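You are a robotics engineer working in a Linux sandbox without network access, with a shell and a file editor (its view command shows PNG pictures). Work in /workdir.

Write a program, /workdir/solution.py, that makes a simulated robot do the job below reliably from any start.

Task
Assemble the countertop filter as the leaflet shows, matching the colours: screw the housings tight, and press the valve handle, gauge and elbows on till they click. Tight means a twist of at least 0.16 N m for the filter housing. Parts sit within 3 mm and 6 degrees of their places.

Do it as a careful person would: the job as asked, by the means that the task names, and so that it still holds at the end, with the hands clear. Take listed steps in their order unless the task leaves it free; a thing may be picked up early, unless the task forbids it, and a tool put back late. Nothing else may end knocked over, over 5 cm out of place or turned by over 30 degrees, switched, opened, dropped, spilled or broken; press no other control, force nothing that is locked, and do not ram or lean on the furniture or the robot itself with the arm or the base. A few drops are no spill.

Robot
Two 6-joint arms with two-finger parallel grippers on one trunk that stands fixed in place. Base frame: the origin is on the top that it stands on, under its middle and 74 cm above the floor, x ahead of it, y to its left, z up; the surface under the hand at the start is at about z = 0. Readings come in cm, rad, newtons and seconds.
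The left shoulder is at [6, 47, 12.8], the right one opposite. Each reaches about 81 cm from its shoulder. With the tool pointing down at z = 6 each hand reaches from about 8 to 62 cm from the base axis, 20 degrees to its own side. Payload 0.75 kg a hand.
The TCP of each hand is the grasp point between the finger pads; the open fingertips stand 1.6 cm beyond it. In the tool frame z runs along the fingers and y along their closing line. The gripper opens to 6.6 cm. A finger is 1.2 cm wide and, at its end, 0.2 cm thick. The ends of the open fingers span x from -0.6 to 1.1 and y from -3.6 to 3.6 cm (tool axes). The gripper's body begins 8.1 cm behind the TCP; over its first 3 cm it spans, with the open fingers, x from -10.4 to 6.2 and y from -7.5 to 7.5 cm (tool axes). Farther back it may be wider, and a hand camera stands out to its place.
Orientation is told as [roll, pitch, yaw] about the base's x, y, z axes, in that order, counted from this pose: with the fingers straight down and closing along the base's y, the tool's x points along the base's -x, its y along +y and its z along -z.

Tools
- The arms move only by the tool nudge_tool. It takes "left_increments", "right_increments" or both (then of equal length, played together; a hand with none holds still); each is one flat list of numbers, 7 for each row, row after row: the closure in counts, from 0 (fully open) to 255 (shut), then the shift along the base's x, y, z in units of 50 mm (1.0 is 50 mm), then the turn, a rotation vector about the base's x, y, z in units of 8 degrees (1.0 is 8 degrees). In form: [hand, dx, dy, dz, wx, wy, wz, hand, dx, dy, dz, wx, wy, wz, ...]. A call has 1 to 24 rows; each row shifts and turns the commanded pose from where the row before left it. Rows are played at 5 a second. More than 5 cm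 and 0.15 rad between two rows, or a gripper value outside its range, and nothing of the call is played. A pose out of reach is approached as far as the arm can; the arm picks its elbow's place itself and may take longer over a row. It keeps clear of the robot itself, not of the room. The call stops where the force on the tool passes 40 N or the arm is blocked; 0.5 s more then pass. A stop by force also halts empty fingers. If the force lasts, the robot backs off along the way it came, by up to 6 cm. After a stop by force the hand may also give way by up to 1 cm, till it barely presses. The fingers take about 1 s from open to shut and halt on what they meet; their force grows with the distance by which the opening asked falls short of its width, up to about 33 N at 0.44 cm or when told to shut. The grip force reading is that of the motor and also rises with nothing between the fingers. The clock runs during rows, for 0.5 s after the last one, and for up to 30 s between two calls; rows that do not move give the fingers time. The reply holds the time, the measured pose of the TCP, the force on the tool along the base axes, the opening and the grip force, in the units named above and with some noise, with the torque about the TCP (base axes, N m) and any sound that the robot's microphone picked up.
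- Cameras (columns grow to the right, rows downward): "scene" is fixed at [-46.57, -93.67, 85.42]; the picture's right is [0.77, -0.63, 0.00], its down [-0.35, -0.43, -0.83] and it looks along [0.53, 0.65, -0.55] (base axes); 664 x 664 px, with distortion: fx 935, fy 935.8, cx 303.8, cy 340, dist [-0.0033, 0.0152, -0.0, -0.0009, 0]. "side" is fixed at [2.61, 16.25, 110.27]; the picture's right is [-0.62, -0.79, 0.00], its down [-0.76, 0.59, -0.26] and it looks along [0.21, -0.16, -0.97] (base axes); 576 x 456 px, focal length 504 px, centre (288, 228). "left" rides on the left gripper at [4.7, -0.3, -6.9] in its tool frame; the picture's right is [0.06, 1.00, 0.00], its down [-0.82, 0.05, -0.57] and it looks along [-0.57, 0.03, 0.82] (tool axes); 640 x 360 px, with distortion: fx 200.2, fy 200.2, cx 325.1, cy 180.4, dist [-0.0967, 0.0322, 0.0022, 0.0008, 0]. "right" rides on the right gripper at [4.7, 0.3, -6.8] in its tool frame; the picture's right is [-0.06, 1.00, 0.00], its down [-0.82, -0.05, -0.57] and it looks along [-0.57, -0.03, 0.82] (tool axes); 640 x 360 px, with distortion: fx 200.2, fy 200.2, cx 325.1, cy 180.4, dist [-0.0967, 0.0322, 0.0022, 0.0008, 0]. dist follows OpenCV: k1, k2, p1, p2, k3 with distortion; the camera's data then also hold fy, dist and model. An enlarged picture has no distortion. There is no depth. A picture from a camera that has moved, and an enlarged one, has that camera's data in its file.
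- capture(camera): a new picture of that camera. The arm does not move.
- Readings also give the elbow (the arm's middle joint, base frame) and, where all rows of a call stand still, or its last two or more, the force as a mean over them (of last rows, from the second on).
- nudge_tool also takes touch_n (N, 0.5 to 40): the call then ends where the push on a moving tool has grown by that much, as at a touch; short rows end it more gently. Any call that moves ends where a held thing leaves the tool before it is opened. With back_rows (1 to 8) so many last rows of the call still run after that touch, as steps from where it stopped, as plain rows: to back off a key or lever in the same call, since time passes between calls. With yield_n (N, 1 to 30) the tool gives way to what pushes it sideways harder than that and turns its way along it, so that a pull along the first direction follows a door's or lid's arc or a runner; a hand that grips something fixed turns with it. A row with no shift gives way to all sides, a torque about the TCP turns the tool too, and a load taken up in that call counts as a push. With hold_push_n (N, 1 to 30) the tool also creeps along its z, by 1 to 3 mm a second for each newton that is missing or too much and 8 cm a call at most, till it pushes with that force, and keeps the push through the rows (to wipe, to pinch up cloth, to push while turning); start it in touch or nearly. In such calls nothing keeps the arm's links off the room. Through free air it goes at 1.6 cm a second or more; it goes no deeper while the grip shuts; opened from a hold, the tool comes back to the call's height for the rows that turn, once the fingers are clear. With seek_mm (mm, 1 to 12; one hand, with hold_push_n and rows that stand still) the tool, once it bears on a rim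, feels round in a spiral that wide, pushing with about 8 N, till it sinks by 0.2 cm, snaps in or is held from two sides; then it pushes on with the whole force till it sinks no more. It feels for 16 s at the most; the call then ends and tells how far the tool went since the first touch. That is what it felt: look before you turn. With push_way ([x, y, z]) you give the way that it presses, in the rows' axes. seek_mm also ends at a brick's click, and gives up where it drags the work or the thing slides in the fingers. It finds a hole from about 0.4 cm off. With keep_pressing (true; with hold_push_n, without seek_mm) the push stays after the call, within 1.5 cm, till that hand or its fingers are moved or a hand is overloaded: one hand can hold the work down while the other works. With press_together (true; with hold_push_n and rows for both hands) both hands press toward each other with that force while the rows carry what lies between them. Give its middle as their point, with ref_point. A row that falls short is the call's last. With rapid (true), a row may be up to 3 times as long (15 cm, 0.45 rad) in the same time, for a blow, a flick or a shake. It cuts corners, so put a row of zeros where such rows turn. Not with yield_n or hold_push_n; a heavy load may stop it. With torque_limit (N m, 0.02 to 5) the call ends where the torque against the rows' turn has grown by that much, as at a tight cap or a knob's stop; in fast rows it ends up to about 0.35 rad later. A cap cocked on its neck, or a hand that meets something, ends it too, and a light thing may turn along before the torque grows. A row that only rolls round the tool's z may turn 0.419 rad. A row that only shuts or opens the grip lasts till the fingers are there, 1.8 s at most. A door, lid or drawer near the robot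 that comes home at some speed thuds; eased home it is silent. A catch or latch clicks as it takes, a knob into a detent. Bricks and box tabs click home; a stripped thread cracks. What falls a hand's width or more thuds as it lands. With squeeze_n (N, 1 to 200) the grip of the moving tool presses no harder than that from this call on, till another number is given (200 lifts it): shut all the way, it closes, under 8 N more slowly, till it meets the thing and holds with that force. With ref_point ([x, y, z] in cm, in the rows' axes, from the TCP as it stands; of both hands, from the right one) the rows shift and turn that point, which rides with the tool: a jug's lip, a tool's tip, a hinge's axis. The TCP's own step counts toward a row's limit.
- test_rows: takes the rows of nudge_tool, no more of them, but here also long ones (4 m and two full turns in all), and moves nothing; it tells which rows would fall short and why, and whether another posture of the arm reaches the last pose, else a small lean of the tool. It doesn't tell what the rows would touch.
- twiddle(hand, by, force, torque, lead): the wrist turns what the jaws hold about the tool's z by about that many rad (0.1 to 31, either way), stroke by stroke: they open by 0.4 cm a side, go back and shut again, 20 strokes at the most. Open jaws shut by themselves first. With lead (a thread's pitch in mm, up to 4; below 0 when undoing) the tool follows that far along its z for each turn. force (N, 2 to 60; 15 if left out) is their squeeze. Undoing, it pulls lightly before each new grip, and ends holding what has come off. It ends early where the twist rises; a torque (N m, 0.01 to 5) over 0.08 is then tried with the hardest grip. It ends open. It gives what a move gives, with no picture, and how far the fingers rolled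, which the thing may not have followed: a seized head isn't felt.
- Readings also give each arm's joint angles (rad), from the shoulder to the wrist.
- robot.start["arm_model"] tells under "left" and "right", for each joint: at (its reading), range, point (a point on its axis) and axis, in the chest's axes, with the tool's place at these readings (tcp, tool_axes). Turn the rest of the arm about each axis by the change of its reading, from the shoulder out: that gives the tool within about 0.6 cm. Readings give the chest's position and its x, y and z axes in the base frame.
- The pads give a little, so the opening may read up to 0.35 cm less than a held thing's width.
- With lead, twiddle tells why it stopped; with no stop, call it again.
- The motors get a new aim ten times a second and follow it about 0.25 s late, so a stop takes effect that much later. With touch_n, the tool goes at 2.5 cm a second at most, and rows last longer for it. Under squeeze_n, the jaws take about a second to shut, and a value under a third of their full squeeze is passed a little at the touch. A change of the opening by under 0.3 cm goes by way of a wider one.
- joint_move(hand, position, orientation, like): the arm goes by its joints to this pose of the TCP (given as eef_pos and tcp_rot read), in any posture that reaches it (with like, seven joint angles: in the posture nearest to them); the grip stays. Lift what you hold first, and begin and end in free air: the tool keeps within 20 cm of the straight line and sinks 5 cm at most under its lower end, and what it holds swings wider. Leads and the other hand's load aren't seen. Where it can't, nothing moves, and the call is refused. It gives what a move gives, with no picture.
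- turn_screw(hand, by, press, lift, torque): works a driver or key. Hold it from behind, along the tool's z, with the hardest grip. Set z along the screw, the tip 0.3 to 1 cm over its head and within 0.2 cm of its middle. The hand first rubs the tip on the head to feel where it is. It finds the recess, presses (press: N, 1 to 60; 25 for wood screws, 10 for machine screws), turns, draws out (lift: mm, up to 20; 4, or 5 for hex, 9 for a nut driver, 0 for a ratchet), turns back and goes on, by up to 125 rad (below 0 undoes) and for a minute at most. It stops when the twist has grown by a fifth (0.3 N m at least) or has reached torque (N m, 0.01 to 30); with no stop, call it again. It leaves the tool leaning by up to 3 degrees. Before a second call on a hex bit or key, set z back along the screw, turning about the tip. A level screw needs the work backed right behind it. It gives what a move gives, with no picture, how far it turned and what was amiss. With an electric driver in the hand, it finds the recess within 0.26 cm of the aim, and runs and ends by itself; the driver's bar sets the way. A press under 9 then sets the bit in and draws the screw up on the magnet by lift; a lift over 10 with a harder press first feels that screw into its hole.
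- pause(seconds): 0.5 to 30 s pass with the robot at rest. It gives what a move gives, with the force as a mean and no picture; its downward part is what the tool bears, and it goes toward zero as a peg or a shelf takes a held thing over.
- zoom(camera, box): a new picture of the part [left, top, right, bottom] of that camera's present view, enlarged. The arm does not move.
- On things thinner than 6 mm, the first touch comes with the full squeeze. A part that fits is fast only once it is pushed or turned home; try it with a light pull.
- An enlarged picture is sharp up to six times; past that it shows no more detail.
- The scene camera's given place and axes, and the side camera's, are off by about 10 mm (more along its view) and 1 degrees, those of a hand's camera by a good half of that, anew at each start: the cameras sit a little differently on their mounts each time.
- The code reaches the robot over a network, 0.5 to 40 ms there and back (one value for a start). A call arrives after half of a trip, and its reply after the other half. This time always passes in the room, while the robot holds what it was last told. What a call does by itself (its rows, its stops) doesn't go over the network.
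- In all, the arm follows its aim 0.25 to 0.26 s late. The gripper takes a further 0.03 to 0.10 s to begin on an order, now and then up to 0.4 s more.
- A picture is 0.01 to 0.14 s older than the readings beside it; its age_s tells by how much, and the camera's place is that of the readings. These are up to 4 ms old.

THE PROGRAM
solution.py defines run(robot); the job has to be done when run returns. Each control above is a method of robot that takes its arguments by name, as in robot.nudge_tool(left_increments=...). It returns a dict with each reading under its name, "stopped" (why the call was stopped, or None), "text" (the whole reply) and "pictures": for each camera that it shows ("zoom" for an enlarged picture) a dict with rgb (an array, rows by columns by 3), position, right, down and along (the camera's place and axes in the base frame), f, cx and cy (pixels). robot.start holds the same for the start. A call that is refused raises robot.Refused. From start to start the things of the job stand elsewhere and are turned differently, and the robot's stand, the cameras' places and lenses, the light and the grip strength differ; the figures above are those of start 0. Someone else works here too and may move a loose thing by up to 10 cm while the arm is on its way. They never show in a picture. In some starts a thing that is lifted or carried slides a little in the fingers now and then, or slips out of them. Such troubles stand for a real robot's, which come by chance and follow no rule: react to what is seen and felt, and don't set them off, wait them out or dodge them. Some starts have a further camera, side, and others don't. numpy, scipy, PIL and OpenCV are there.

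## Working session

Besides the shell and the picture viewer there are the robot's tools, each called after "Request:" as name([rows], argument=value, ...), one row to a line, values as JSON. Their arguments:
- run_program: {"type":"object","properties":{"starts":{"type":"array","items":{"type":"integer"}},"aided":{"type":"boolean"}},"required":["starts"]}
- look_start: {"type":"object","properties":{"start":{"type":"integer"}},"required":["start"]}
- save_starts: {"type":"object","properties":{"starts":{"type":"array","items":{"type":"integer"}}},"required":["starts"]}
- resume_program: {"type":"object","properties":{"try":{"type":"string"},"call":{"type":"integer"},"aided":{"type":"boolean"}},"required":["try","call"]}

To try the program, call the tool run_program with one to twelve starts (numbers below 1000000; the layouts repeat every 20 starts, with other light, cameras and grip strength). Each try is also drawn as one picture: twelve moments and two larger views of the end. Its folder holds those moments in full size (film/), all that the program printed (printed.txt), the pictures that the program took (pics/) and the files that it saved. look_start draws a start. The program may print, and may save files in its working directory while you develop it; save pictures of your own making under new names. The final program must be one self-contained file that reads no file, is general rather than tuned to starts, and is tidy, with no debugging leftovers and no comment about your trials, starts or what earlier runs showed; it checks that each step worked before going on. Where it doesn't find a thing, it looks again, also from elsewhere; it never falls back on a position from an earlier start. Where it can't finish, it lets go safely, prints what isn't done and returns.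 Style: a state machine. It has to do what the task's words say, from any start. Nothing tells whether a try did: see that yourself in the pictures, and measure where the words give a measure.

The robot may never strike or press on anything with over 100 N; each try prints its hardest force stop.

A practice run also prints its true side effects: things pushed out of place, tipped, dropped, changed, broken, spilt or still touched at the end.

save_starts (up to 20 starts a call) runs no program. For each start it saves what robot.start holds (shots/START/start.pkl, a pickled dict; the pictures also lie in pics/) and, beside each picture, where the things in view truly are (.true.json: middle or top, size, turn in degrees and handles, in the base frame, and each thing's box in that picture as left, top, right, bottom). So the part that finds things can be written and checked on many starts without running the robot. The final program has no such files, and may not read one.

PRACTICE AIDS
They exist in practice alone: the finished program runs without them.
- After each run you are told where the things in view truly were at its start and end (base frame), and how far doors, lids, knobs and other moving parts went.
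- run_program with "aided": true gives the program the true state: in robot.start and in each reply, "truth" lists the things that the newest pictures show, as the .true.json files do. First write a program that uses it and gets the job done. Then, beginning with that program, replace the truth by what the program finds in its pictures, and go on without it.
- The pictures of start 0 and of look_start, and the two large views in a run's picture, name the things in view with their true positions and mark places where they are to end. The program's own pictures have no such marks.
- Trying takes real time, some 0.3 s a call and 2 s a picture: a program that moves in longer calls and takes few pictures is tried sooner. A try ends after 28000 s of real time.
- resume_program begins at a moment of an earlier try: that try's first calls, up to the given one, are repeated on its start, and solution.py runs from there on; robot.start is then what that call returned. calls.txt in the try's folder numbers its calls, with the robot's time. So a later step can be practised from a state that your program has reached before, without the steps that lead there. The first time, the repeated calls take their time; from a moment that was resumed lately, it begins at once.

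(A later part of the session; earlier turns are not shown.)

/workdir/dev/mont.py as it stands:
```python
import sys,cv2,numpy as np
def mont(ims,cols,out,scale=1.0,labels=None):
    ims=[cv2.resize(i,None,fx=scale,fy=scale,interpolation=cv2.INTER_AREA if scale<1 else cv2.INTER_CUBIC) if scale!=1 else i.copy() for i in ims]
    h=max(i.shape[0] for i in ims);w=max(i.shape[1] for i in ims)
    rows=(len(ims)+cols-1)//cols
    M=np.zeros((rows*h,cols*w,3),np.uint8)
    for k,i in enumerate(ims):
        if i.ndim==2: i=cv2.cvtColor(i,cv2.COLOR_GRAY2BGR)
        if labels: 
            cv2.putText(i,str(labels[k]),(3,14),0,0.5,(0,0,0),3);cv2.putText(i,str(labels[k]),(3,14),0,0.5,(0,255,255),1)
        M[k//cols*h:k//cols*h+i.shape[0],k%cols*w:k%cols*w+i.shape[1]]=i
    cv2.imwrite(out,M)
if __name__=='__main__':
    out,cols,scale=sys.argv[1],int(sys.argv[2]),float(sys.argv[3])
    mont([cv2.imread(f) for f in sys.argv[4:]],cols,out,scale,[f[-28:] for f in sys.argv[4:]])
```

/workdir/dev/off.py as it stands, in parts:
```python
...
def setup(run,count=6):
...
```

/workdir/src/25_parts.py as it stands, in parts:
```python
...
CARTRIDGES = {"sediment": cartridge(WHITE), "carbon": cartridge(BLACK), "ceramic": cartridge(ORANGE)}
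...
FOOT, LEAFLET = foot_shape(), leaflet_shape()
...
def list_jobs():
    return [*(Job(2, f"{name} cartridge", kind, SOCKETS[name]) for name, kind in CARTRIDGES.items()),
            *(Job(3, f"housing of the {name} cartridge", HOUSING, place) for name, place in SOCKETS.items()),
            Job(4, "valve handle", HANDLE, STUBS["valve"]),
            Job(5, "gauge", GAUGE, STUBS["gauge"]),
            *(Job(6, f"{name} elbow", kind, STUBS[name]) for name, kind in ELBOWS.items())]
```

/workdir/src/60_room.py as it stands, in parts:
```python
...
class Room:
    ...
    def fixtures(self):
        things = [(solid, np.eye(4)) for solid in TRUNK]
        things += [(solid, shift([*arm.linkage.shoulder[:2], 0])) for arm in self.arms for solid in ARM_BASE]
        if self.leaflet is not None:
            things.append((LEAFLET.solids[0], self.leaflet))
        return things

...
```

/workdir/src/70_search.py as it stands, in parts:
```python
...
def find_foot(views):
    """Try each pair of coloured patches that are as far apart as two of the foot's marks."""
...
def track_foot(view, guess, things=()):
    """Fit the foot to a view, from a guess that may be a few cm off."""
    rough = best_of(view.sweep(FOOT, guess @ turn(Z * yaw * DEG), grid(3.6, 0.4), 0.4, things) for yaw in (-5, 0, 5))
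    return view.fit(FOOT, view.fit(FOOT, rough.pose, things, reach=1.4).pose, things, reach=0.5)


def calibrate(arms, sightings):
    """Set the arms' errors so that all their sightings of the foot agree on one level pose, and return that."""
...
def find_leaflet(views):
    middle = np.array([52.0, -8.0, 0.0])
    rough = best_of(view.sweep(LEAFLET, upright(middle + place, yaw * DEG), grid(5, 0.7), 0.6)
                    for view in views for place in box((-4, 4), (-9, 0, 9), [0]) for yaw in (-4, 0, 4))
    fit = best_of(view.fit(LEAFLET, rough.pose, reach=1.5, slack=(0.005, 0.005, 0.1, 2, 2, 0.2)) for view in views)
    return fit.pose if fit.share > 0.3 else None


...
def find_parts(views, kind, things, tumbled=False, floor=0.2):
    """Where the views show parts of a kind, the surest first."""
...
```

```bash
cd /workdir; cat src/40_kinematics.py src/50_arm.py
```

```text
# ---------------------------------------------------------------------------
# Kinematics
# ---------------------------------------------------------------------------

POINT_DOWN = turn(Y * np.pi)
FLANGE = turn(Y * np.pi / 2)
MOVING_JOINTS = [0, 1, 3, 4, 5, 6]


class Linkage:
    """Waist, shoulder, elbow and a wrist whose three axes meet; the left arm mirrors the right."""

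    def __init__(self, model, chest):
        points, at = np.array(model["point"]), model["at"]
        side = model["axis"][0][2]
        self.signs = np.array([side, 1, 1, side, 1, side])
        self.limits = np.array(model["range"])[MOVING_JOINTS]
        self.shoulder = points[1] + chest
        self.upper, self.fore, self.tool = norm(np.diff([points[1], points[3], points[5], model["tcp"]], axis=0))
        upper, heading = points[3] - points[1], side * at[0]
        self.crook = np.arctan2(upper[0] * np.cos(heading) + upper[1] * np.sin(heading), upper[2]) - at[1]

    def pose(self, joints):
        waist, shoulder, elbow, roll, pitch, spin = joints
        return (upright(self.shoulder, waist) @ turn(Y * (shoulder + self.crook)) @ shift(Z * self.upper)
                @ turn(Y * (elbow - self.crook - np.pi / 2)) @ shift(X * self.fore)
                @ turn(X * roll) @ turn(Y * pitch) @ turn(X * spin) @ shift(X * self.tool) @ FLANGE)

    def stretch(self, pose):
        """How much farther the wrist could go from the shoulder."""
        return self.upper + self.fore - norm(apply(pose, -Z * self.tool) - self.shoulder)

    def joints(self, pose):
        wrist = apply(pose, -Z * self.tool) - self.shoulder
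        span = min(norm(wrist), self.upper + self.fore - 1e-6)
        waist = np.arctan2(wrist[1], wrist[0])
        bend = np.arccos((span ** 2 - self.upper ** 2 - self.fore ** 2) / (2 * self.upper * self.fore))
        lean = np.arctan2(norm(wrist[:2]), wrist[2]) - np.arctan2(self.fore * np.sin(bend), self.upper + self.fore * np.cos(bend))
        rest = inverse(turn(Z * waist) @ turn(Y * (lean + bend - np.pi / 2))) @ pose @ inverse(FLANGE)
        return np.array([waist, lean - self.crook, bend + self.crook, np.arctan2(rest[1, 0], -rest[2, 0]),
                         np.arccos(np.clip(rest[0, 0], -1, 1)), np.arctan2(rest[0, 1], rest[0, 2])])



# ---------------------------------------------------------------------------
# One arm with its gripper and camera
# ---------------------------------------------------------------------------

FULL_WIDTH = 6.6
PAD = np.array([0.15, 0, 1.3])
JOINT_SPRINGS = np.array([43, 200, 190, 50, 37, 15])
ERROR_SPREAD = np.r_[[0.03] * 6, 0.01, 0.01, [0.008] * 3, [0.12] * 3]
ROOM_FRONT, ROOM_LEFT = 66.0, 61.0


class Setback(Exception):
    """A step didn't work."""


class Halted(Setback):
    """A move ended early."""


def tool_pose(pad, yaw, lean=0.0):
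    """The pose with the pads at a point; a lean above zero swings the fingers away from the camera's side."""
    return upright(pad, yaw) @ turn(-Y * lean) @ POINT_DOWN @ shift(-PAD)


class Arm:
    """Poses are true ones: `errors` holds the joints' offsets, their sag and the tool's offset from the readings."""

    def __init__(self, robot, side):
        self.robot, self.side = robot, side
        self.linkage = Linkage(robot.start["arm_model"][side], np.array(robot.start["chest position"]))
        self.errors = np.zeros(len(ERROR_SPREAD))
        self.closure, self.heard = 0.0, ""
        self.take_readings(robot.start)
        self.aim = self.joints
        self.lens = Picture(robot.start["pictures"][side])
        self.mount = self.given_mount = inverse(self.lens.pose) @ self.linkage.pose(self.joints)

    def take_readings(self, reply):
        self.width = float(reply[f"{self.side}_width"])
        self.force, self.torque = np.array(reply[f"{self.side}_ft_force"]), np.array(reply[f"{self.side}_wrist_torque"])
        attitude = turn(Rotation.from_euler("xyz", reply[f"{self.side}_tcp_rot"]).as_rotvec())
        self.joints = self.linkage.joints(shift(reply[f"{self.side}_eef_pos"]) @ attitude @ POINT_DOWN)
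        self.heard += str(reply.get("heard", ""))

    def drift(self, joints, errors):
        fore = np.cos(joints[1] + joints[2] - np.pi / 2)
        return errors[:6] + [0, errors[6] * (np.sin(joints[1] + self.linkage.crook) + fore), errors[7] * fore, 0, 0, 0]

    def pose_at(self, joints, errors=None):
        errors = self.errors if errors is None else errors
        return self.linkage.pose(joints + self.drift(joints, errors)) @ shift(errors[11:]) @ turn(errors[8:11])

    def joints_for(self, pose):
        joints = self.linkage.joints(pose @ turn(-self.errors[8:11]) @ shift(-self.errors[11:]))
        return joints - self.drift(joints, self.errors)

    @property
    def pose(self):
        return self.pose_at(self.joints)

    @property
    def camera(self):
        return self.pose @ inverse(self.mount)

    def reaches(self, pose, spare=0.5):
        """Whether the joints have room to spare at a pose, with the back of the upper arm off the wall."""
        if self.linkage.stretch(pose) < spare:
            return False
        joints = self.joints_for(pose)
        margins = np.array([0.3, 0.04, 0.05, 0.8, 0.06, 0.2])
        back = self.linkage.shoulder[1] + self.linkage.upper * np.sin(joints[1]) * np.sin(joints[0])
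        return bool((joints > self.linkage.limits[:, 0] + margins).all() and (joints < self.linkage.limits[:, 1] - margins).all()
                    and joints[4] > 0.3 and back < ROOM_LEFT - 2.5)

    def eased(self, pose, pivot=PAD, spare=0.5):
        """The pose, leant about a point of the tool as little as brings it within reach, or None."""
        across = unit(np.cross(Z, pose[:3, 3] - self.linkage.shoulder))
        for lean in sorted(np.arange(-30, 31) * 1.5 * DEG, key=abs):
            leant = turn_about(apply(pose, pivot), across * lean) @ pose
            if self.reaches(leant, spare):
                return leant
        return None

    def station(self, radius, heading, height, lean=0.0):
        """A pose that faces away from the shoulder; the heading counts toward the other arm."""
        heading *= -np.sign(self.linkage.shoulder[1])
        place = self.linkage.shoulder[:2] + radius * np.array([np.cos(heading), np.sin(heading)])
        return tool_pose([*place, height], heading, lean)

    def play(self, aims, **options):
        for first in range(0, len(aims), 24):
            batch, rows = aims[first:first + 24], []
            for before, after in itertools.pairwise(map(self.linkage.pose, [self.aim, *batch])):
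                rows += [self.closure, *(after - before)[:3, 3] / 5, *rotation_vector(after @ inverse(before)) / (8 * DEG)]
            reply = self.robot.nudge_tool(**{f"{self.side}_increments": [float(value) for value in rows]}, **options)
            self.take_readings(reply)
            self.aim = batch[-1]
            if reply["stopped"] or "out of reach" in reply["text"]:
                self.aim = self.joints
                raise Halted(reply["stopped"] or "a pose was out of reach")

    def follow(self, aims, step, **options):
        """Pass through closely spaced aims, by `step` cm a row at most, and slowly near both ends."""
        aims = np.array([self.aim, *aims])
        pairs = list(itertools.pairwise(map(self.linkage.pose, aims)))
        lengths = np.array([norm((after - before)[:3, 3]) for before, after in pairs])
        angles = np.array([norm(rotation_vector(after @ inverse(before))) for before, after in pairs])
        covered = np.cumsum(lengths) - lengths / 2
        steps = np.minimum(step, 0.7 + 0.5 * np.minimum(covered, lengths.sum() - covered))
        rows = np.r_[0, np.cumsum(np.maximum(lengths / steps, angles / 0.13) + 1e-6)]
        times = np.linspace(0, rows[-1], int(np.ceil(rows[-1])) + 1)[1:]
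        self.play([*np.array([np.interp(times, rows, values) for values in aims.T]).T, aims[-1]], **options)

    def move_along(self, poses, step=0.6, **options):
        """Move through poses, keeping the lead that the aim has over the joints."""
        lead = self.aim - self.joints
        self.follow([self.joints_for(pose) + lead for pose in poses], step, **options)

    def move(self, goal, step=0.6):
        start = self.pose
        self.move_along([blend(start, goal, share) for share in np.linspace(0, 1, 13)[1:]], step)

    def steer(self, goal, point):
        """Move toward a pose so that a point of the tool gets where the pose has it.

        Small sideways errors are left to the wrist, whose joints stick the least.
        """
        pose, target = self.pose, apply(goal, point)
        twist = rotation_vector(goal @ inverse(pose))
        if norm((target - apply(pose, point))[:2]) < 0.4 and norm(twist[:2]) < 1.5 * DEG:
            pose = turn_about(apply(pose, point), Z * twist[2]) @ pose
            wrist, here = apply(pose, -Z * self.linkage.tool), apply(pose, point)
            goal = turn_about(wrist, np.cross(Z, target - here) / (here - wrist)[2]) @ pose
            goal = shift(target - apply(goal, point)) @ goal
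        self.move(goal)

    def yielding(self, force):
        """How far the joints give way under a push of the tool straight down."""
        heights = [apply(self.linkage.pose(self.joints + change), PAD)[2] for change in 1e-4 * np.eye(7, 6)]
        return -force * (np.array(heights[:6]) - heights[6]) / 1e-2 / JOINT_SPRINGS

    def set_opening(self, width):
        """The opening that the next move brings about."""
        self.closure = np.clip(255 * (1 - width / FULL_WIDTH), 0, 255)

    def grip(self, width, squeeze=200):
        self.set_opening(width)
        self.play([self.aim] * 3, squeeze_n=squeeze)

    def look(self, points=None):
        """A view from the hand's camera: all of it, or an enlargement of some points in the room."""
        if points is None:
            picture = Picture(self.robot.capture(camera=self.side)["pictures"][self.side])
        else:
            pixels, size = self.lens.project(apply(inverse(self.camera), points)), self.lens.size
            half = size * np.clip(((np.ptp(pixels, axis=0) + 24) / size).max(), 1 / 6, 0.9) / 2
            middle = np.clip((pixels.min(0) + pixels.max(0)) / 2, half, size - half)
            corners = [int(value) for value in (*(middle - half), *(middle + half))]
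            picture = Picture(self.robot.zoom(camera=self.side, box=corners)["pictures"]["zoom"])
        self.joints = self.linkage.joints(picture.pose @ self.given_mount)
        return View(self, picture, self.joints, round(self.width, 1))


@dataclass(eq=False)
class View:
    """A picture with the arm's state. Its methods take and give poses in the room."""
    arm: Arm
    picture: Picture
    joints: np.ndarray
    width: float

    @property
    def camera(self):
        return self.arm.pose_at(self.joints) @ inverse(self.arm.mount)

    def blockers(self, things):
        to_camera = inverse(self.camera)
        return ([(solid, self.arm.mount) for solid in finger_shape(self.width).solids]
                + [(solid, to_camera @ pose) for solid, pose in things])

    def fit(self, shape, guess, things=(), prior=None, **options):
        camera = self.camera
        prior = inverse(camera) @ (guess if prior is None else prior)
        fit = fit_shape(self.picture, shape, inverse(camera) @ guess, prior, self.blockers(things), **options)
        return replace(fit, pose=camera @ fit.pose)

    def sweep(self, shape, pose, offsets, gap, things=()):
        camera = self.camera
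        fit = sweep(self.picture, shape, inverse(camera) @ pose, offsets @ camera[:3, :3], gap, self.blockers(things))
        return replace(fit, pose=camera @ fit.pose)

    def marks(self, points, mask, things=()):
        """The indices of the points that are in plain view and on a mask of the picture."""
        seen = apply(inverse(self.camera), points)
        pixels = self.picture.project(seen)
        keep = np.flatnonzero(self.picture.shows(pixels) & (seen[:, 2] > 3))
        keep = keep[mask[tuple(np.rint(pixels[keep, ::-1]).astype(int).T)]]
        for solid, place in self.blockers(things):
            keep = keep[~solid.hides(place, seen[keep], 0.1)]
        return keep
```

```bash
cd /workdir; cat src/60_room.py src/70_search.py; cat dev/t9.py dev/off.py dev/lib.py dev/build.sh dev/e_survey.py
```

```text
# ---------------------------------------------------------------------------
# What stands where, and ways through it
# ---------------------------------------------------------------------------

TRUNK = [Solid(lathe([(5.3, 0), (5.3, 6), (3.5, 12)], count=17)),
         Solid(np.vstack([circle(3.5, 8, count=13), circle(3.5, 70, (-14, 0), count=13)]))]
ARM_BASE = [Solid(lathe([(9.3, 0), (9.3, 13), (6.5, 17)], count=17)), Solid(lathe([(11.5, 0), (11.5, 1.5)], count=17))]
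HAND = Solid(hand_points(FULL_WIDTH))


class Room:
    def __init__(self, arms, jobs):
        self.arms, self.jobs = arms, jobs
        self.parts = [Part(job.kind) for job in jobs]
        self.foot = self.leaflet = None

    def fixtures(self):
        things = [(solid, np.eye(4)) for solid in TRUNK]
        things += [(solid, shift([*arm.linkage.shoulder[:2], 0])) for arm in self.arms for solid in ARM_BASE]
        if self.leaflet is not None:
            things.append((LEAFLET.solids[0], self.leaflet))
        return things

    def loose(self, without=None):
        return [(part.kind.hull, part.pose) for part in self.parts if part is not without and part.pose is not None]

    def mounted(self, foot, without=None):
        return [(job.kind.hull, foot @ job.seat(job.kind.home)) for job in self.jobs
                if job.filled and not (without and job.place == without.place)]

    def obstacles(self, arm, part=None, job=None):
        """All that an arm's hand must keep off, but for a part and a seat that it works on."""
        things = self.fixtures() + self.loose(part) + [(HAND, parking(other)) for other in self.arms if other is not arm]
        if self.foot is not None:
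            things += [(solid, self.foot) for solid in (FOOT.borders[0], *FOOT.solids)
                       if job is None or (norm(solid.middle[:2] - job.place) > 1 and solid in FOOT.solids)]
            things += self.mounted(self.foot, job)
        return Obstacles(things)


class Obstacles:
    def __init__(self, things):
        self.things = [(solid, inverse(pose)) for solid, pose in things]
        corners = [apply(pose, solid.points) for solid, pose in things]
        self.low, self.high = np.array([points.min(0) for points in corners]), np.array([points.max(0) for points in corners])

    def clearance(self, points, enough=3.0):
        low, high = points.min(0), points.max(0)
        gap = min(enough, ROOM_FRONT - high[0], ROOM_LEFT - high[1])
        for index in np.flatnonzero(((self.low < high + enough) & (self.high > low - enough)).all(1)):
            solid, to_solid = self.things[index]
            gap = min(gap, solid.gap(apply(to_solid, points)).min())
        return gap


def parking(arm):
    return arm.station(30, 5 * DEG, 27)


def ascent(arm, pose, height, pivot):
    """The joints on the way straight up from a pose to a height, leaning where the reach asks for it."""
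    rises = np.linspace(0, max(height - pose[2, 3], 0), 12)
    poses = [pose, *(arm.eased(shift(Z * rise) @ pose, pivot, 0.4 + 0.05 * rise) for rise in rises[1:])]
    return None if poses[-1] is None else [arm.joints_for(each) for each in poses if each is not None]


def travel(arm, goal, obstacles, load=None, lowest=4.0):
    """Go up, across and down to a pose. `load` holds the points of a held part, in the tool's frame."""
    points = hand_points(FULL_WIDTH) if load is None else np.vstack([hand_points(round(arm.width, 1)), load])
    pivot = PAD if load is None else load[apply(goal, load)[:, 2].argmin()]
    hang = max(pose[2, 3] - apply(pose, points)[:, 2].min() for pose in (arm.pose, goal))
    best_gap, best = -np.inf, None
    for height in np.arange(lowest + hang, 38, 2.5):
        up, down = ascent(arm, arm.pose, height, pivot), ascent(arm, goal, height, pivot)
        if up is None or down is None:
            continue
        across = np.linspace(up[-1], down[-1], 8 + int(30 * abs(up[-1] - down[-1]).max()))
        swept = [apply(arm.pose_at(joints), points) for joints in across]
        gap = min(min(obstacles.clearance(each), each[:, 2].min() - lowest + 3) for each in swept)
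        if gap > best_gap + 0.1:
            best_gap, best = gap, np.array([*up, *across, *down[::-1]])
        if gap > 2.2:
            break
    if best_gap < 0.3:
        raise Setback("there is no clear way")
    arm.follow(best + np.linspace(1, 0, len(best))[:, None] * (arm.aim - arm.joints), 3.5)


# ---------------------------------------------------------------------------
# Finding things
# ---------------------------------------------------------------------------

TABLE_X, TABLE_Y = (0, 66), (-64, 60)


def grid(reach, step, heights=(0,)):
    steps = np.arange(-reach, reach + 1e-6, step)
    return box(steps, steps, heights)


def table_points(step):
    return np.stack(np.meshgrid(np.arange(*TABLE_X, step), np.arange(*TABLE_Y, step), [0.0], indexing="ij"), -1).reshape(-1, 3)


def find_mount(arm, views):
    """How the camera sits on the hand, from the fingertips in its pictures."""
    shape, fits = finger_shape(views[0].width), []
    for view in views:
        guess = sweep(view.picture, shape, arm.given_mount, grid(1.8, 0.2, np.arange(-2.4, 2.5, 0.3)), 0.12).pose
        fits.append(fit_shape(view.picture, shape, guess, guess, reach=0.3, slack=(0.008, 0.008, 0.008, 1, 1, 1)))
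    fits = [fit for fit in fits if fit.share > 0.6]
    if not fits:
        raise Setback(f"the {arm.side} camera doesn't show its fingers")
    return min(fits, key=lambda fit: sum(norm((fit.pose - other.pose)[:3, 3]) for other in fits)).pose


def blobs(view, paint, height):
    """Where the patches of a paint lie, if they are at a given height."""
    _, _, stats, middles = cv2.connectedComponentsWithStats(np.uint8(paint.covers(view.picture.logs, strict=True)))
    largest = [index for index in 1 + np.argsort(-stats[1:, cv2.CC_STAT_AREA])[:12] if stats[index, cv2.CC_STAT_AREA] > 12]
    if not largest:
        return []
    camera = view.camera
    rays = view.picture.rays(middles[largest]) @ camera[:3, :3].T
    return [camera[:3, 3] + ray * (height - camera[2, 3]) / ray[2] for ray in rays if ray[2] < -0.3]


def find_foot(views):
    """Try each pair of coloured patches that are as far apart as two of the foot's marks."""
    marks = {RED: STUBS["red"], BLUE: STUBS["blue"], YELLOW: STUBS["valve"], ORANGE: SOCKETS["ceramic"]}
    fits = []
    for view in views:
        found, rough = {paint: blobs(view, paint, PLATE_TOP + 0.4) for paint in marks}, []
        for one, other in itertools.combinations(marks, 2):
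            span = complex(*marks[other]) - complex(*marks[one])
            for here, there in itertools.product(found[one], found[other]):
                ratio = complex(*(there - here)[:2]) / span
                if abs(abs(ratio) - 1) < 0.12:
                    middle = np.r_[np.add(marks[one], marks[other]) / 2, 0.4]
                    guess = upright((here + there) / 2, np.angle(ratio)) @ shift(-middle)
                    rough.append(view.sweep(FOOT, guess, grid(0.4, 0.4), 0.4))
        if rough:
            fits.append(view.fit(FOOT, best_of(rough).pose, reach=1.0))
    fit = best_of(fits)
    return fit.pose if fit.share > 0.4 and fit.shown > 100 else None


def track_foot(view, guess, things=()):
    """Fit the foot to a view, from a guess that may be a few cm off."""
    rough = best_of(view.sweep(FOOT, guess @ turn(Z * yaw * DEG), grid(3.6, 0.4), 0.4, things) for yaw in (-5, 0, 5))
    return view.fit(FOOT, view.fit(FOOT, rough.pose, things, reach=1.4).pose, things, reach=0.5)


def calibrate(arms, sightings):
    """Set the arms' errors so that all their sightings of the foot agree on one level pose, and return that."""
    floor = np.diag(np.square([0.003] * 3 + [0.08] * 3))
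    notes = [(view, inverse(view.arm.pose_at(view.joints)) @ fit.pose, np.linalg.inv(np.linalg.cholesky(fit.covariance + floor)))
             for view, fit in sightings]

    def unpack(values):
        return upright([*values[:2], PLATE_TOP], values[2]), dict(zip(arms, values[3:].reshape(len(arms), -1)))

    def misfits(values):
        foot, errors = unpack(values)
        gaps = [inverse(view.arm.pose_at(view.joints, errors[view.arm]) @ seen) @ foot for view, seen, _ in notes]
        return np.concatenate([weights @ np.r_[rotation_vector(gap), gap[:3, 3]] for gap, (_, _, weights) in zip(gaps, notes)]
                              + [each / ERROR_SPREAD for each in errors.values()])

    guess = best_of(fit for _, fit in sightings).pose
    start = np.concatenate([guess[:2, 3], [yaw_of(guess)], *(arm.errors for arm in arms)])
    foot, errors = unpack(least_squares(misfits, start, loss="soft_l1", f_scale=2, x_scale="jac", max_nfev=40).x)
    for arm in arms:
        arm.errors = errors[arm]
    return foot


def find_leaflet(views):
    middle = np.array([52.0, -8.0, 0.0])
    rough = best_of(view.sweep(LEAFLET, upright(middle + place, yaw * DEG), grid(5, 0.7), 0.6)
                    for view in views for place in box((-4, 4), (-9, 0, 9), [0]) for yaw in (-4, 0, 4))
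    fit = best_of(view.fit(LEAFLET, rough.pose, reach=1.5, slack=(0.005, 0.005, 0.1, 2, 2, 0.2)) for view in views)
    return fit.pose if fit.share > 0.3 else None


def attitudes(kind, tumbled, step):
    """The ways in which a part can be turned as it rests: upright, or tumbled."""
    if tumbled:
        return [turn(Z * yaw) @ turn(tumble) for tumble in kind.tumbles for yaw in np.arange(0, 2 * np.pi, step)]
    return [turn(Z * yaw) for yaw in np.arange(0, kind.period or step, step)]


def resting_slack(pose, shifts):
    """The slack of a resting part: it turns freely about the vertical, and tips but little."""
    return np.r_[np.where(abs(pose[2, :3]) > 0.7, 0.3, 0.03), np.where(abs(pose[2, :3]) > 0.7, 0.35, shifts)]


def propose(view, kind, tumbled, things, floor):
    """A few poses at which a view may show a part that rests at the height of `floor`."""
    step, camera = (0.3 if kind.height < 4 else 0.4), view.camera[:3, 3]
    places = table_points(step) + Z * floor
    places = places[norm(places[:, :2] - camera[:2]) < 1.1 * camera[2] + 4]
    mask = cv2.dilate(np.uint8(kind.paint.covers(view.picture.logs, strict=True)), np.ones((3, 3))) > 0
    rough = []
    for attitude in attitudes(kind, tumbled, 15 * DEG):
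        rest = kind.resting(attitude)
        marked = places[view.marks(places + apply(rest, kind.mark), mask, things)]
        tiles = np.unique(marked // 8, axis=0, return_inverse=True)[1].ravel()
        for tile in np.unique(tiles):
            middle = marked[tiles == tile].mean(0)
            rough.append(view.sweep(kind.sketch or kind.shape, shift(middle) @ rest, marked[tiles == tile] - middle, 0.6 * step, things))
    return [fit.pose for fit in distinct(kind, [fit for fit in rough if fit.share > 0.3], 4)]


def distinct(kind, fits, count):
    """The best fits that don't overlap."""
    chosen = []
    while fits and len(chosen) < count:
        chosen.append(best_of(fits))
        taken = apply(chosen[-1].pose, kind.hull.middle)
        fits = [fit for fit in fits if norm(apply(fit.pose, kind.hull.middle) - taken) > 0.8 * kind.hull.radius]
    return chosen


def confirm(views, kind, pose, things):
    """Fit a proposed part in the view that shows it best, and count its borders in all the views."""
    shape, slack = kind.sketch or kind.shape, resting_slack(pose, 0.6)
    views = [view for view in views if norm((view.camera - pose)[:2, 3]) < 1.3 * view.camera[2, 3] + 4]
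    pose = best_of(view.fit(shape, pose, things, reach=0.45, slack=slack) for view in views).pose
    fits = [view.fit(shape, pose, things, reach=0.3, slack=(0.02, 0.02, 0.02, 0.25, 0.25, 0.25)) for view in views]
    weights = [0.1 + fit.share for fit in fits]
    return Fit(pose, np.dot(weights, [fit.shown for fit in fits]), np.dot(weights, [fit.expected for fit in fits]))


def find_parts(views, kind, things, tumbled=False, floor=0.2):
    """Where the views show parts of a kind, the surest first."""
    poses = []
    for view in views:
        for pose in propose(view, kind, tumbled, things, floor):
            if all(abs(pose - other).max() > 0.5 for other in poses):
                poses.append(pose)
    return distinct(kind, [confirm(views, kind, pose, things) for pose in poses], 5)
from off import *
for run in sys.argv[1:]:
    t0=time.time(); n,arms,views=setup(run); TT=truth(n%20); room=Room(arms,list_jobs()); t1=time.time()
    F=find_foot(views); t2=time.time(); S=[(v,track_foot(v,F)) for v in views]; print(run,[(round(f.share,2),round(f.shown)) for v,f in S])
    room.foot=calibrate(arms,[s for s in S if s[1].share>0.55 and s[1].shown>80]); t3=time.time()
    t=[t for t in TT if t['name']=='filter foot'][0]; print(' foot',room.foot[:2,3]-t['centre'][:2],wrap(yaw_of(room.foot)/DEG-t['yaw'],360).round(1),*[(a.errors[:6]/DEG).round(1) for a in arms])
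    room.leaflet=L=find_leaflet(views); t=[t for t in TT if t['name']=='filter leaflet'][0]; print(' leaflet',apply(L,[9.65,0,0])[:2]-t['centre'][:2],(yaw_of(L)/DEG-t['yaw']-90).round(1),np.diff([t0,t1,t2,t3,time.time()]).round(1))
    things=room.fixtures()+[(FOOT.borders[0],room.foot)]+[(s,room.foot) for s in FOOT.solids]
    for name,kind in NAMES.items():
        t0=time.time(); R=find_parts(views,kind,things); o=[]
        for f in R:
            c=apply(f.pose,kind.hull.middle); t=min((t for t in TT if t['name']==name),key=lambda t:norm(c-t['centre'])); d=c-t['centre']
            o.append(f"{f.share:.2f}/{f.shown:.0f} "+(f"{d.round(1)}"+(f" {wrap(yaw_of(f.pose)-t['yaw']*DEG,kind.period)/DEG:.0f}" if kind.period else '') if norm(d)<1.5 else f"FALSE{c[:2].round()}"))
        print('  ',name[:8],f'{time.time()-t0:.1f}s',' | '.join(o))
from lib import *
from tab import truth
NAMES={'sediment cartridge':CARTRIDGES['sediment'],'carbon cartridge':CARTRIDGES['carbon'],'ceramic cartridge':CARTRIDGES['ceramic'],'filter housing':HOUSING,'valve handle':HANDLE,'pressure gauge':GAUGE,'red elbow':ELBOWS['red'],'blue elbow':ELBOWS['blue']}
class Fake:
    def __init__(s,n): s.start=pickle.load(open(f'/workdir/shots/{n%20}/start.pkl','rb'))
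def setup(run,count=6):
    n=int(run.split('start')[1]); rb=Fake(n)
    if os.path.exists(f'/workdir/runs/{run}/start.pkl'): rb.start=pickle.load(open(f'/workdir/runs/{run}/start.pkl','rb'))
    arms=[Arm(rb,h) for h in('left','right')]; views=[]
    for a in arms:
        V=[]
        for f in sorted(glob.glob(f'/workdir/runs/{run}/pics/*_{a.side}.png'))[:count]:
            p=load(f); V.append(View(a,p,a.linkage.joints(p.pose@a.given_mount),6.6))
        a.mount=find_mount(a,V); views+=V
    return n,arms,views
def show(view,items,things=()):
    c=inverse(view.camera); return draw(view.picture,[(s,c@T,view.blockers(things)) for s,T in items])
import glob,json,pickle,sys,os,time
import numpy as np
np.set_printoptions(precision=3,suppress=True,linewidth=220)
for _f in sorted(glob.glob('/workdir/src/*.py')): exec(compile(open(_f).read(),_f,'exec'))
sys.path.insert(0,'/workdir/dev')
from mont import mont
def load(f):
    j=json.load(open(f[:-4]+'.json')); j['rgb']=cv2.imread(f)[...,::-1]; p=Picture(j); p.raw=j['rgb']; return p
def draw(pic,items,im=None,sc=1):
    if im is None: im=cv2.resize(np.ascontiguousarray(np.uint8(np.clip(pic.rgb,0,255))[...,::-1]),None,fx=sc,fy=sc,interpolation=cv2.INTER_CUBIC)
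    for shape,pose,bl in items:
        for border,points,px,n in border_samples(pic,shape,pose,bl):
            o,ok=pic.find_border(px,n,border.paint,3)
            for u,k in zip((px+0.5)*sc-0.5,ok&(abs(o)<1.3)): im[int(round(u[1])),int(round(u[0]))]=(0,255,0) if k else (255,0,255)
    return im
def eul(T): return Rotation.from_matrix(T[:3,:3]).as_euler('xyz',degrees=True)
def p6(T): return np.r_[T[:3,3],rotation_vector(T)/DEG]
#!/bin/sh
# usage: build.sh [epilogue files]
cd /workdir && cat src/*.py "$@" > solution.py && python3 -m py_compile solution.py


def run(robot):
    import pickle,time
    arms=[Arm(robot,s) for s in('left','right')]; room=Room(arms,list_jobs()); out=[]
    for a in arms: travel(a,parking(a),room.obstacles(a),lowest=18)
    for a in arms:
        for r,hd,z,l in((26,15,28,-15),(41,10,28,0),(41,45,28,0),(41,76,28,0),(26,62,28,-15)):
            t=time.time(); travel(a,a.station(r,hd*DEG,z,l*DEG),room.obstacles(a),lowest=18); p=a.look(); print(a.side,a.find_mount(p),(inverse(a.given_mount)@a.mount)[:3,3].round(2),(1000*(a.aim-a.joints)).round(),round(time.time()-t,1))
        travel(a,parking(a),room.obstacles(a),lowest=18)
```

```bash
cd /workdir; ls runs/016_start0/pics; python3 dev/mont.py v/a.png 3 1 $(ls runs/016_start2/pics/*_left.png runs/016_start2/pics/*_right.png); cat dev/tab.py; python3 dev/tab.py 2
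```

```text
000_left.json
000_left.png
000_right.json
000_right.png
000_scene.json
000_scene.png
000_side.json
000_side.png
005_left.json
005_left.png
007_left.json
007_left.png
010_left.json
010_left.png
012_left.json
012_left.png
015_left.json
015_left.png
019_right.json
019_right.png
021_right.json
021_right.png
024_right.json
024_right.png
026_right.json
026_right.png
029_right.json
029_right.png
import json,glob,pickle,sys,numpy as np
def truth(s):
    T={}
    for f in sorted(glob.glob(f'/workdir/shots/{s}/pics/*.true.json')):
        for t in json.load(open(f))['things']:
            T[(t['name'],tuple(t['centre']))]=t
    return list(T.values())
if __name__=='__main__':
  ab={'filter foot':'F','sediment cartridge':'sed','carbon cartridge':'car','ceramic cartridge':'cer','filter housing':'H','valve handle':'V','pressure gauge':'G','red elbow':'R','blue elbow':'B','teal parts tray':'tt','beige parts tray':'bt','filter leaflet':'L'}
  sizes={}
  for s in map(int,sys.argv[1:]):
    d=pickle.load(open(f'/workdir/shots/{s}/start.pkl','rb'))
    T=truth(s)
    o=list(ab)
    T.sort(key=lambda t:o.index(t['name']) if t['name'] in o else 99)
    print(s,'side' in d['pictures'],' '.join(f"{ab.get(t['name'],t['name'])}({t['centre'][0]:.0f},{t['centre'][1]:.0f}"+(f";{t['yaw']:.0f}" if ab.get(t['name']) in('F','V','G','R','B','L') else '')+')' for t in T))
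    for t in T: sizes.setdefault(t['name'],set()).add(tuple(t.get('size',())))
  print(sizes)
2 True F(32,-1;-180) sed(44,42) car(30,25) cer(40,17) H(36,-40) H(19,-15) H(35,-22) V(42,-42;64) G(34,-13;-69) R(22,41;-125) B(18,28;7) tt(36,24) bt(33,-40) L(63,-6;-89)
{'filter foot': {(30.0, 13.6, 5.4)}, 'sediment cartridge': {(3.6, 3.6, 8.2)}, 'carbon cartridge': {(3.6, 3.6, 8.2)}, 'ceramic cartridge': {(3.6, 3.6, 8.2)}, 'filter housing': {(5.6, 5.6, 9.3)}, 'valve handle': {(4.4, 1.2, 1.6)}, 'pressure gauge': {(4.0, 4.0, 2.8)}, 'red elbow': {(1.7, 2.8, 3.1)}, 'blue elbow': {(1.7, 2.8, 3.1)}, 'teal parts tray': {(23.0, 27.0, 1.4)}, 'beige parts tray': {(23.0, 27.0, 1.2)}, 'filter leaflet': {(42.0, 19.3, 26.5)}}
```

View /workdir/v/a.png

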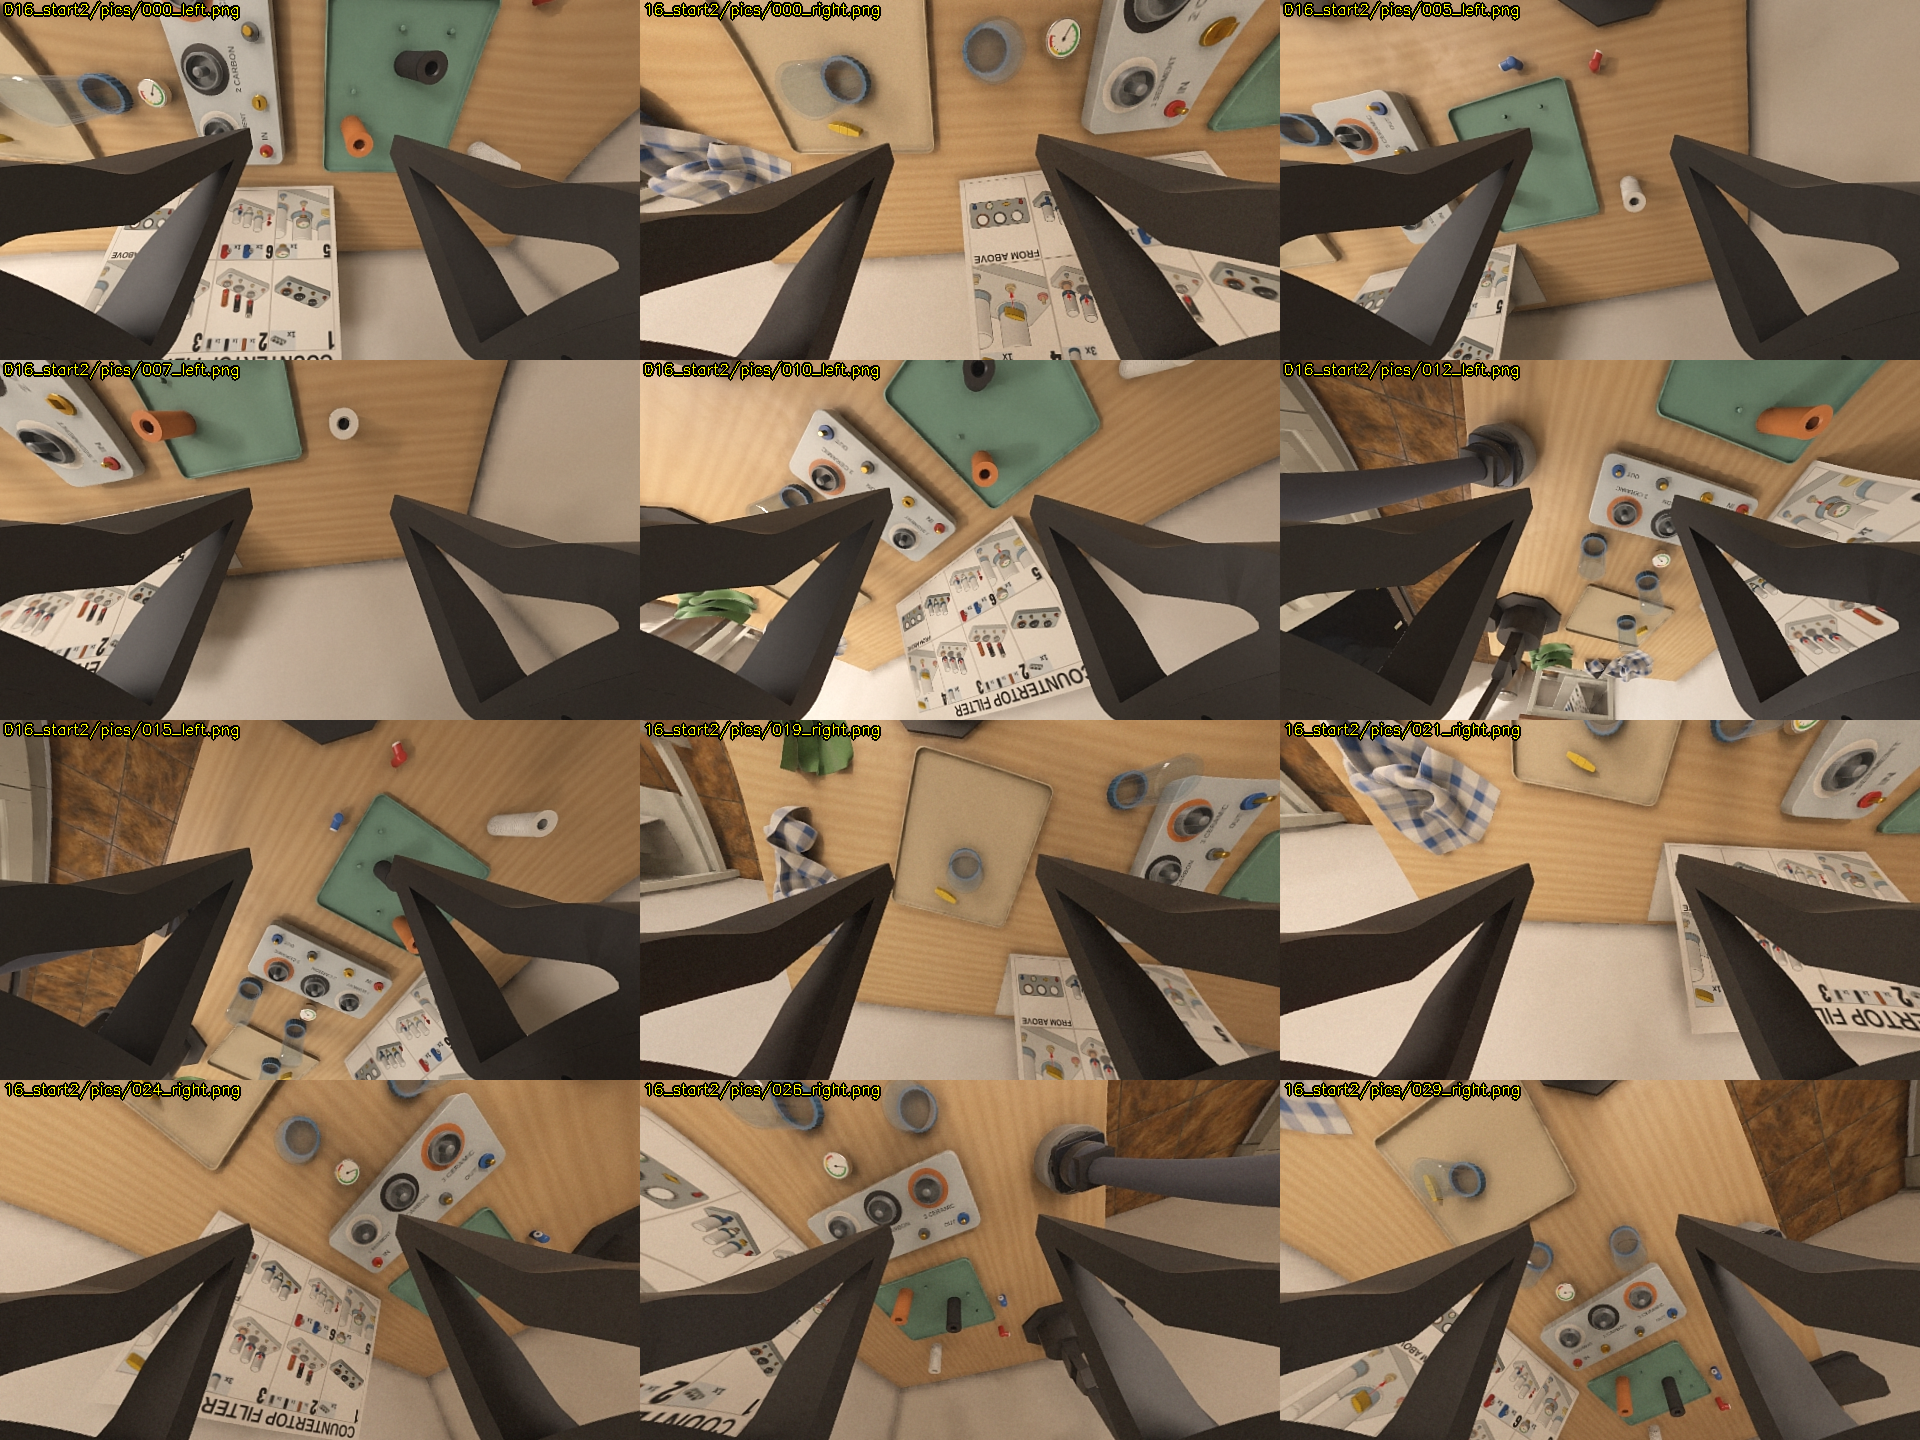

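```bash
cd /workdir/dev; cat > p1.py <<'E'
from off import *
import cProfile,pstats
n,arms,views=setup('016_start2'); room=Room(arms,list_jobs())
F=find_foot(views); S=[(v,track_foot(v,F)) for v in views]
room.foot=calibrate(arms,[s for s in S if s[1].share>0.55 and s[1].shown>80]); room.leaflet=find_leaflet(views)
things=room.fixtures()+[(FOOT.borders[0],room.foot)]+[(s,room.foot) for s in FOOT.solids]
pr=cProfile.Profile(); pr.enable()
find_parts(views,CARTRIDGES['sediment'],things)
pr.disable(); pstats.Stats(pr).sort_stats('cumtime').print_stats(22)
E
timeout 300 python3 -u p1.py 2>&1 | cut -c1-150 | head -40
```

```text
         69902266 function calls (69880435 primitive calls) in 56.555 seconds

   Ordered by: cumulative time
   List reduced from 241 to 22 due to restriction <22>

   ncalls  tottime  percall  cumtime  percall filename:lineno(function)
        1    0.001    0.001   56.555   56.555 /workdir/src/70_search.py:148(find_parts)
       43    0.005    0.000   52.588    1.223 /workdir/src/70_search.py:138(confirm)
      922    0.015    0.000   52.429    0.057 /workdir/src/50_arm.py:183(fit)
      922    0.606    0.001   52.087    0.056 /workdir/src/30_vision.py:141(fit_shape)
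     4202    0.544    0.000   47.692    0.011 /workdir/src/30_vision.py:124(match_borders)
    22413    3.519    0.000   42.348    0.002 /workdir/src/30_vision.py:56(border_samples)
16720/8354    0.009    0.000   26.412    0.003 {built-in method builtins.max}
       95    0.000    0.000   26.409    0.278 /workdir/src/30_vision.py:105(best_of)
      504    0.002    0.000   26.404    0.052 /workdir/src/70_search.py:142(<genexpr>)
  1152911    0.917    0.000    7.047    0.000 /workdir/src/10_geometry.py:42(norm)
   579270    1.298    0.000    4.704    0.000 /workdir/src/10_geometry.py:46(unit)
       12    0.033    0.003    3.961    0.330 /workdir/src/70_search.py:111(propose)
      286    0.004    0.000    3.616    0.013 /workdir/src/50_arm.py:189(sweep)
   108289    2.599    0.000    3.548    0.000 /workdir/src/20_shapes.py:78(hides)
      286    0.085    0.000    3.504    0.012 /workdir/src/30_vision.py:109(sweep)
  2056057    3.479    0.000    3.479    0.000 {method 'reduce' of 'numpy.ufunc' objects}
    59602    1.847    0.000    3.327    0.000 /workdir/src/30_vision.py:20(project)
    16625    1.223    0.000    2.803    0.000 /workdir/src/30_vision.py:38(find_border)
```

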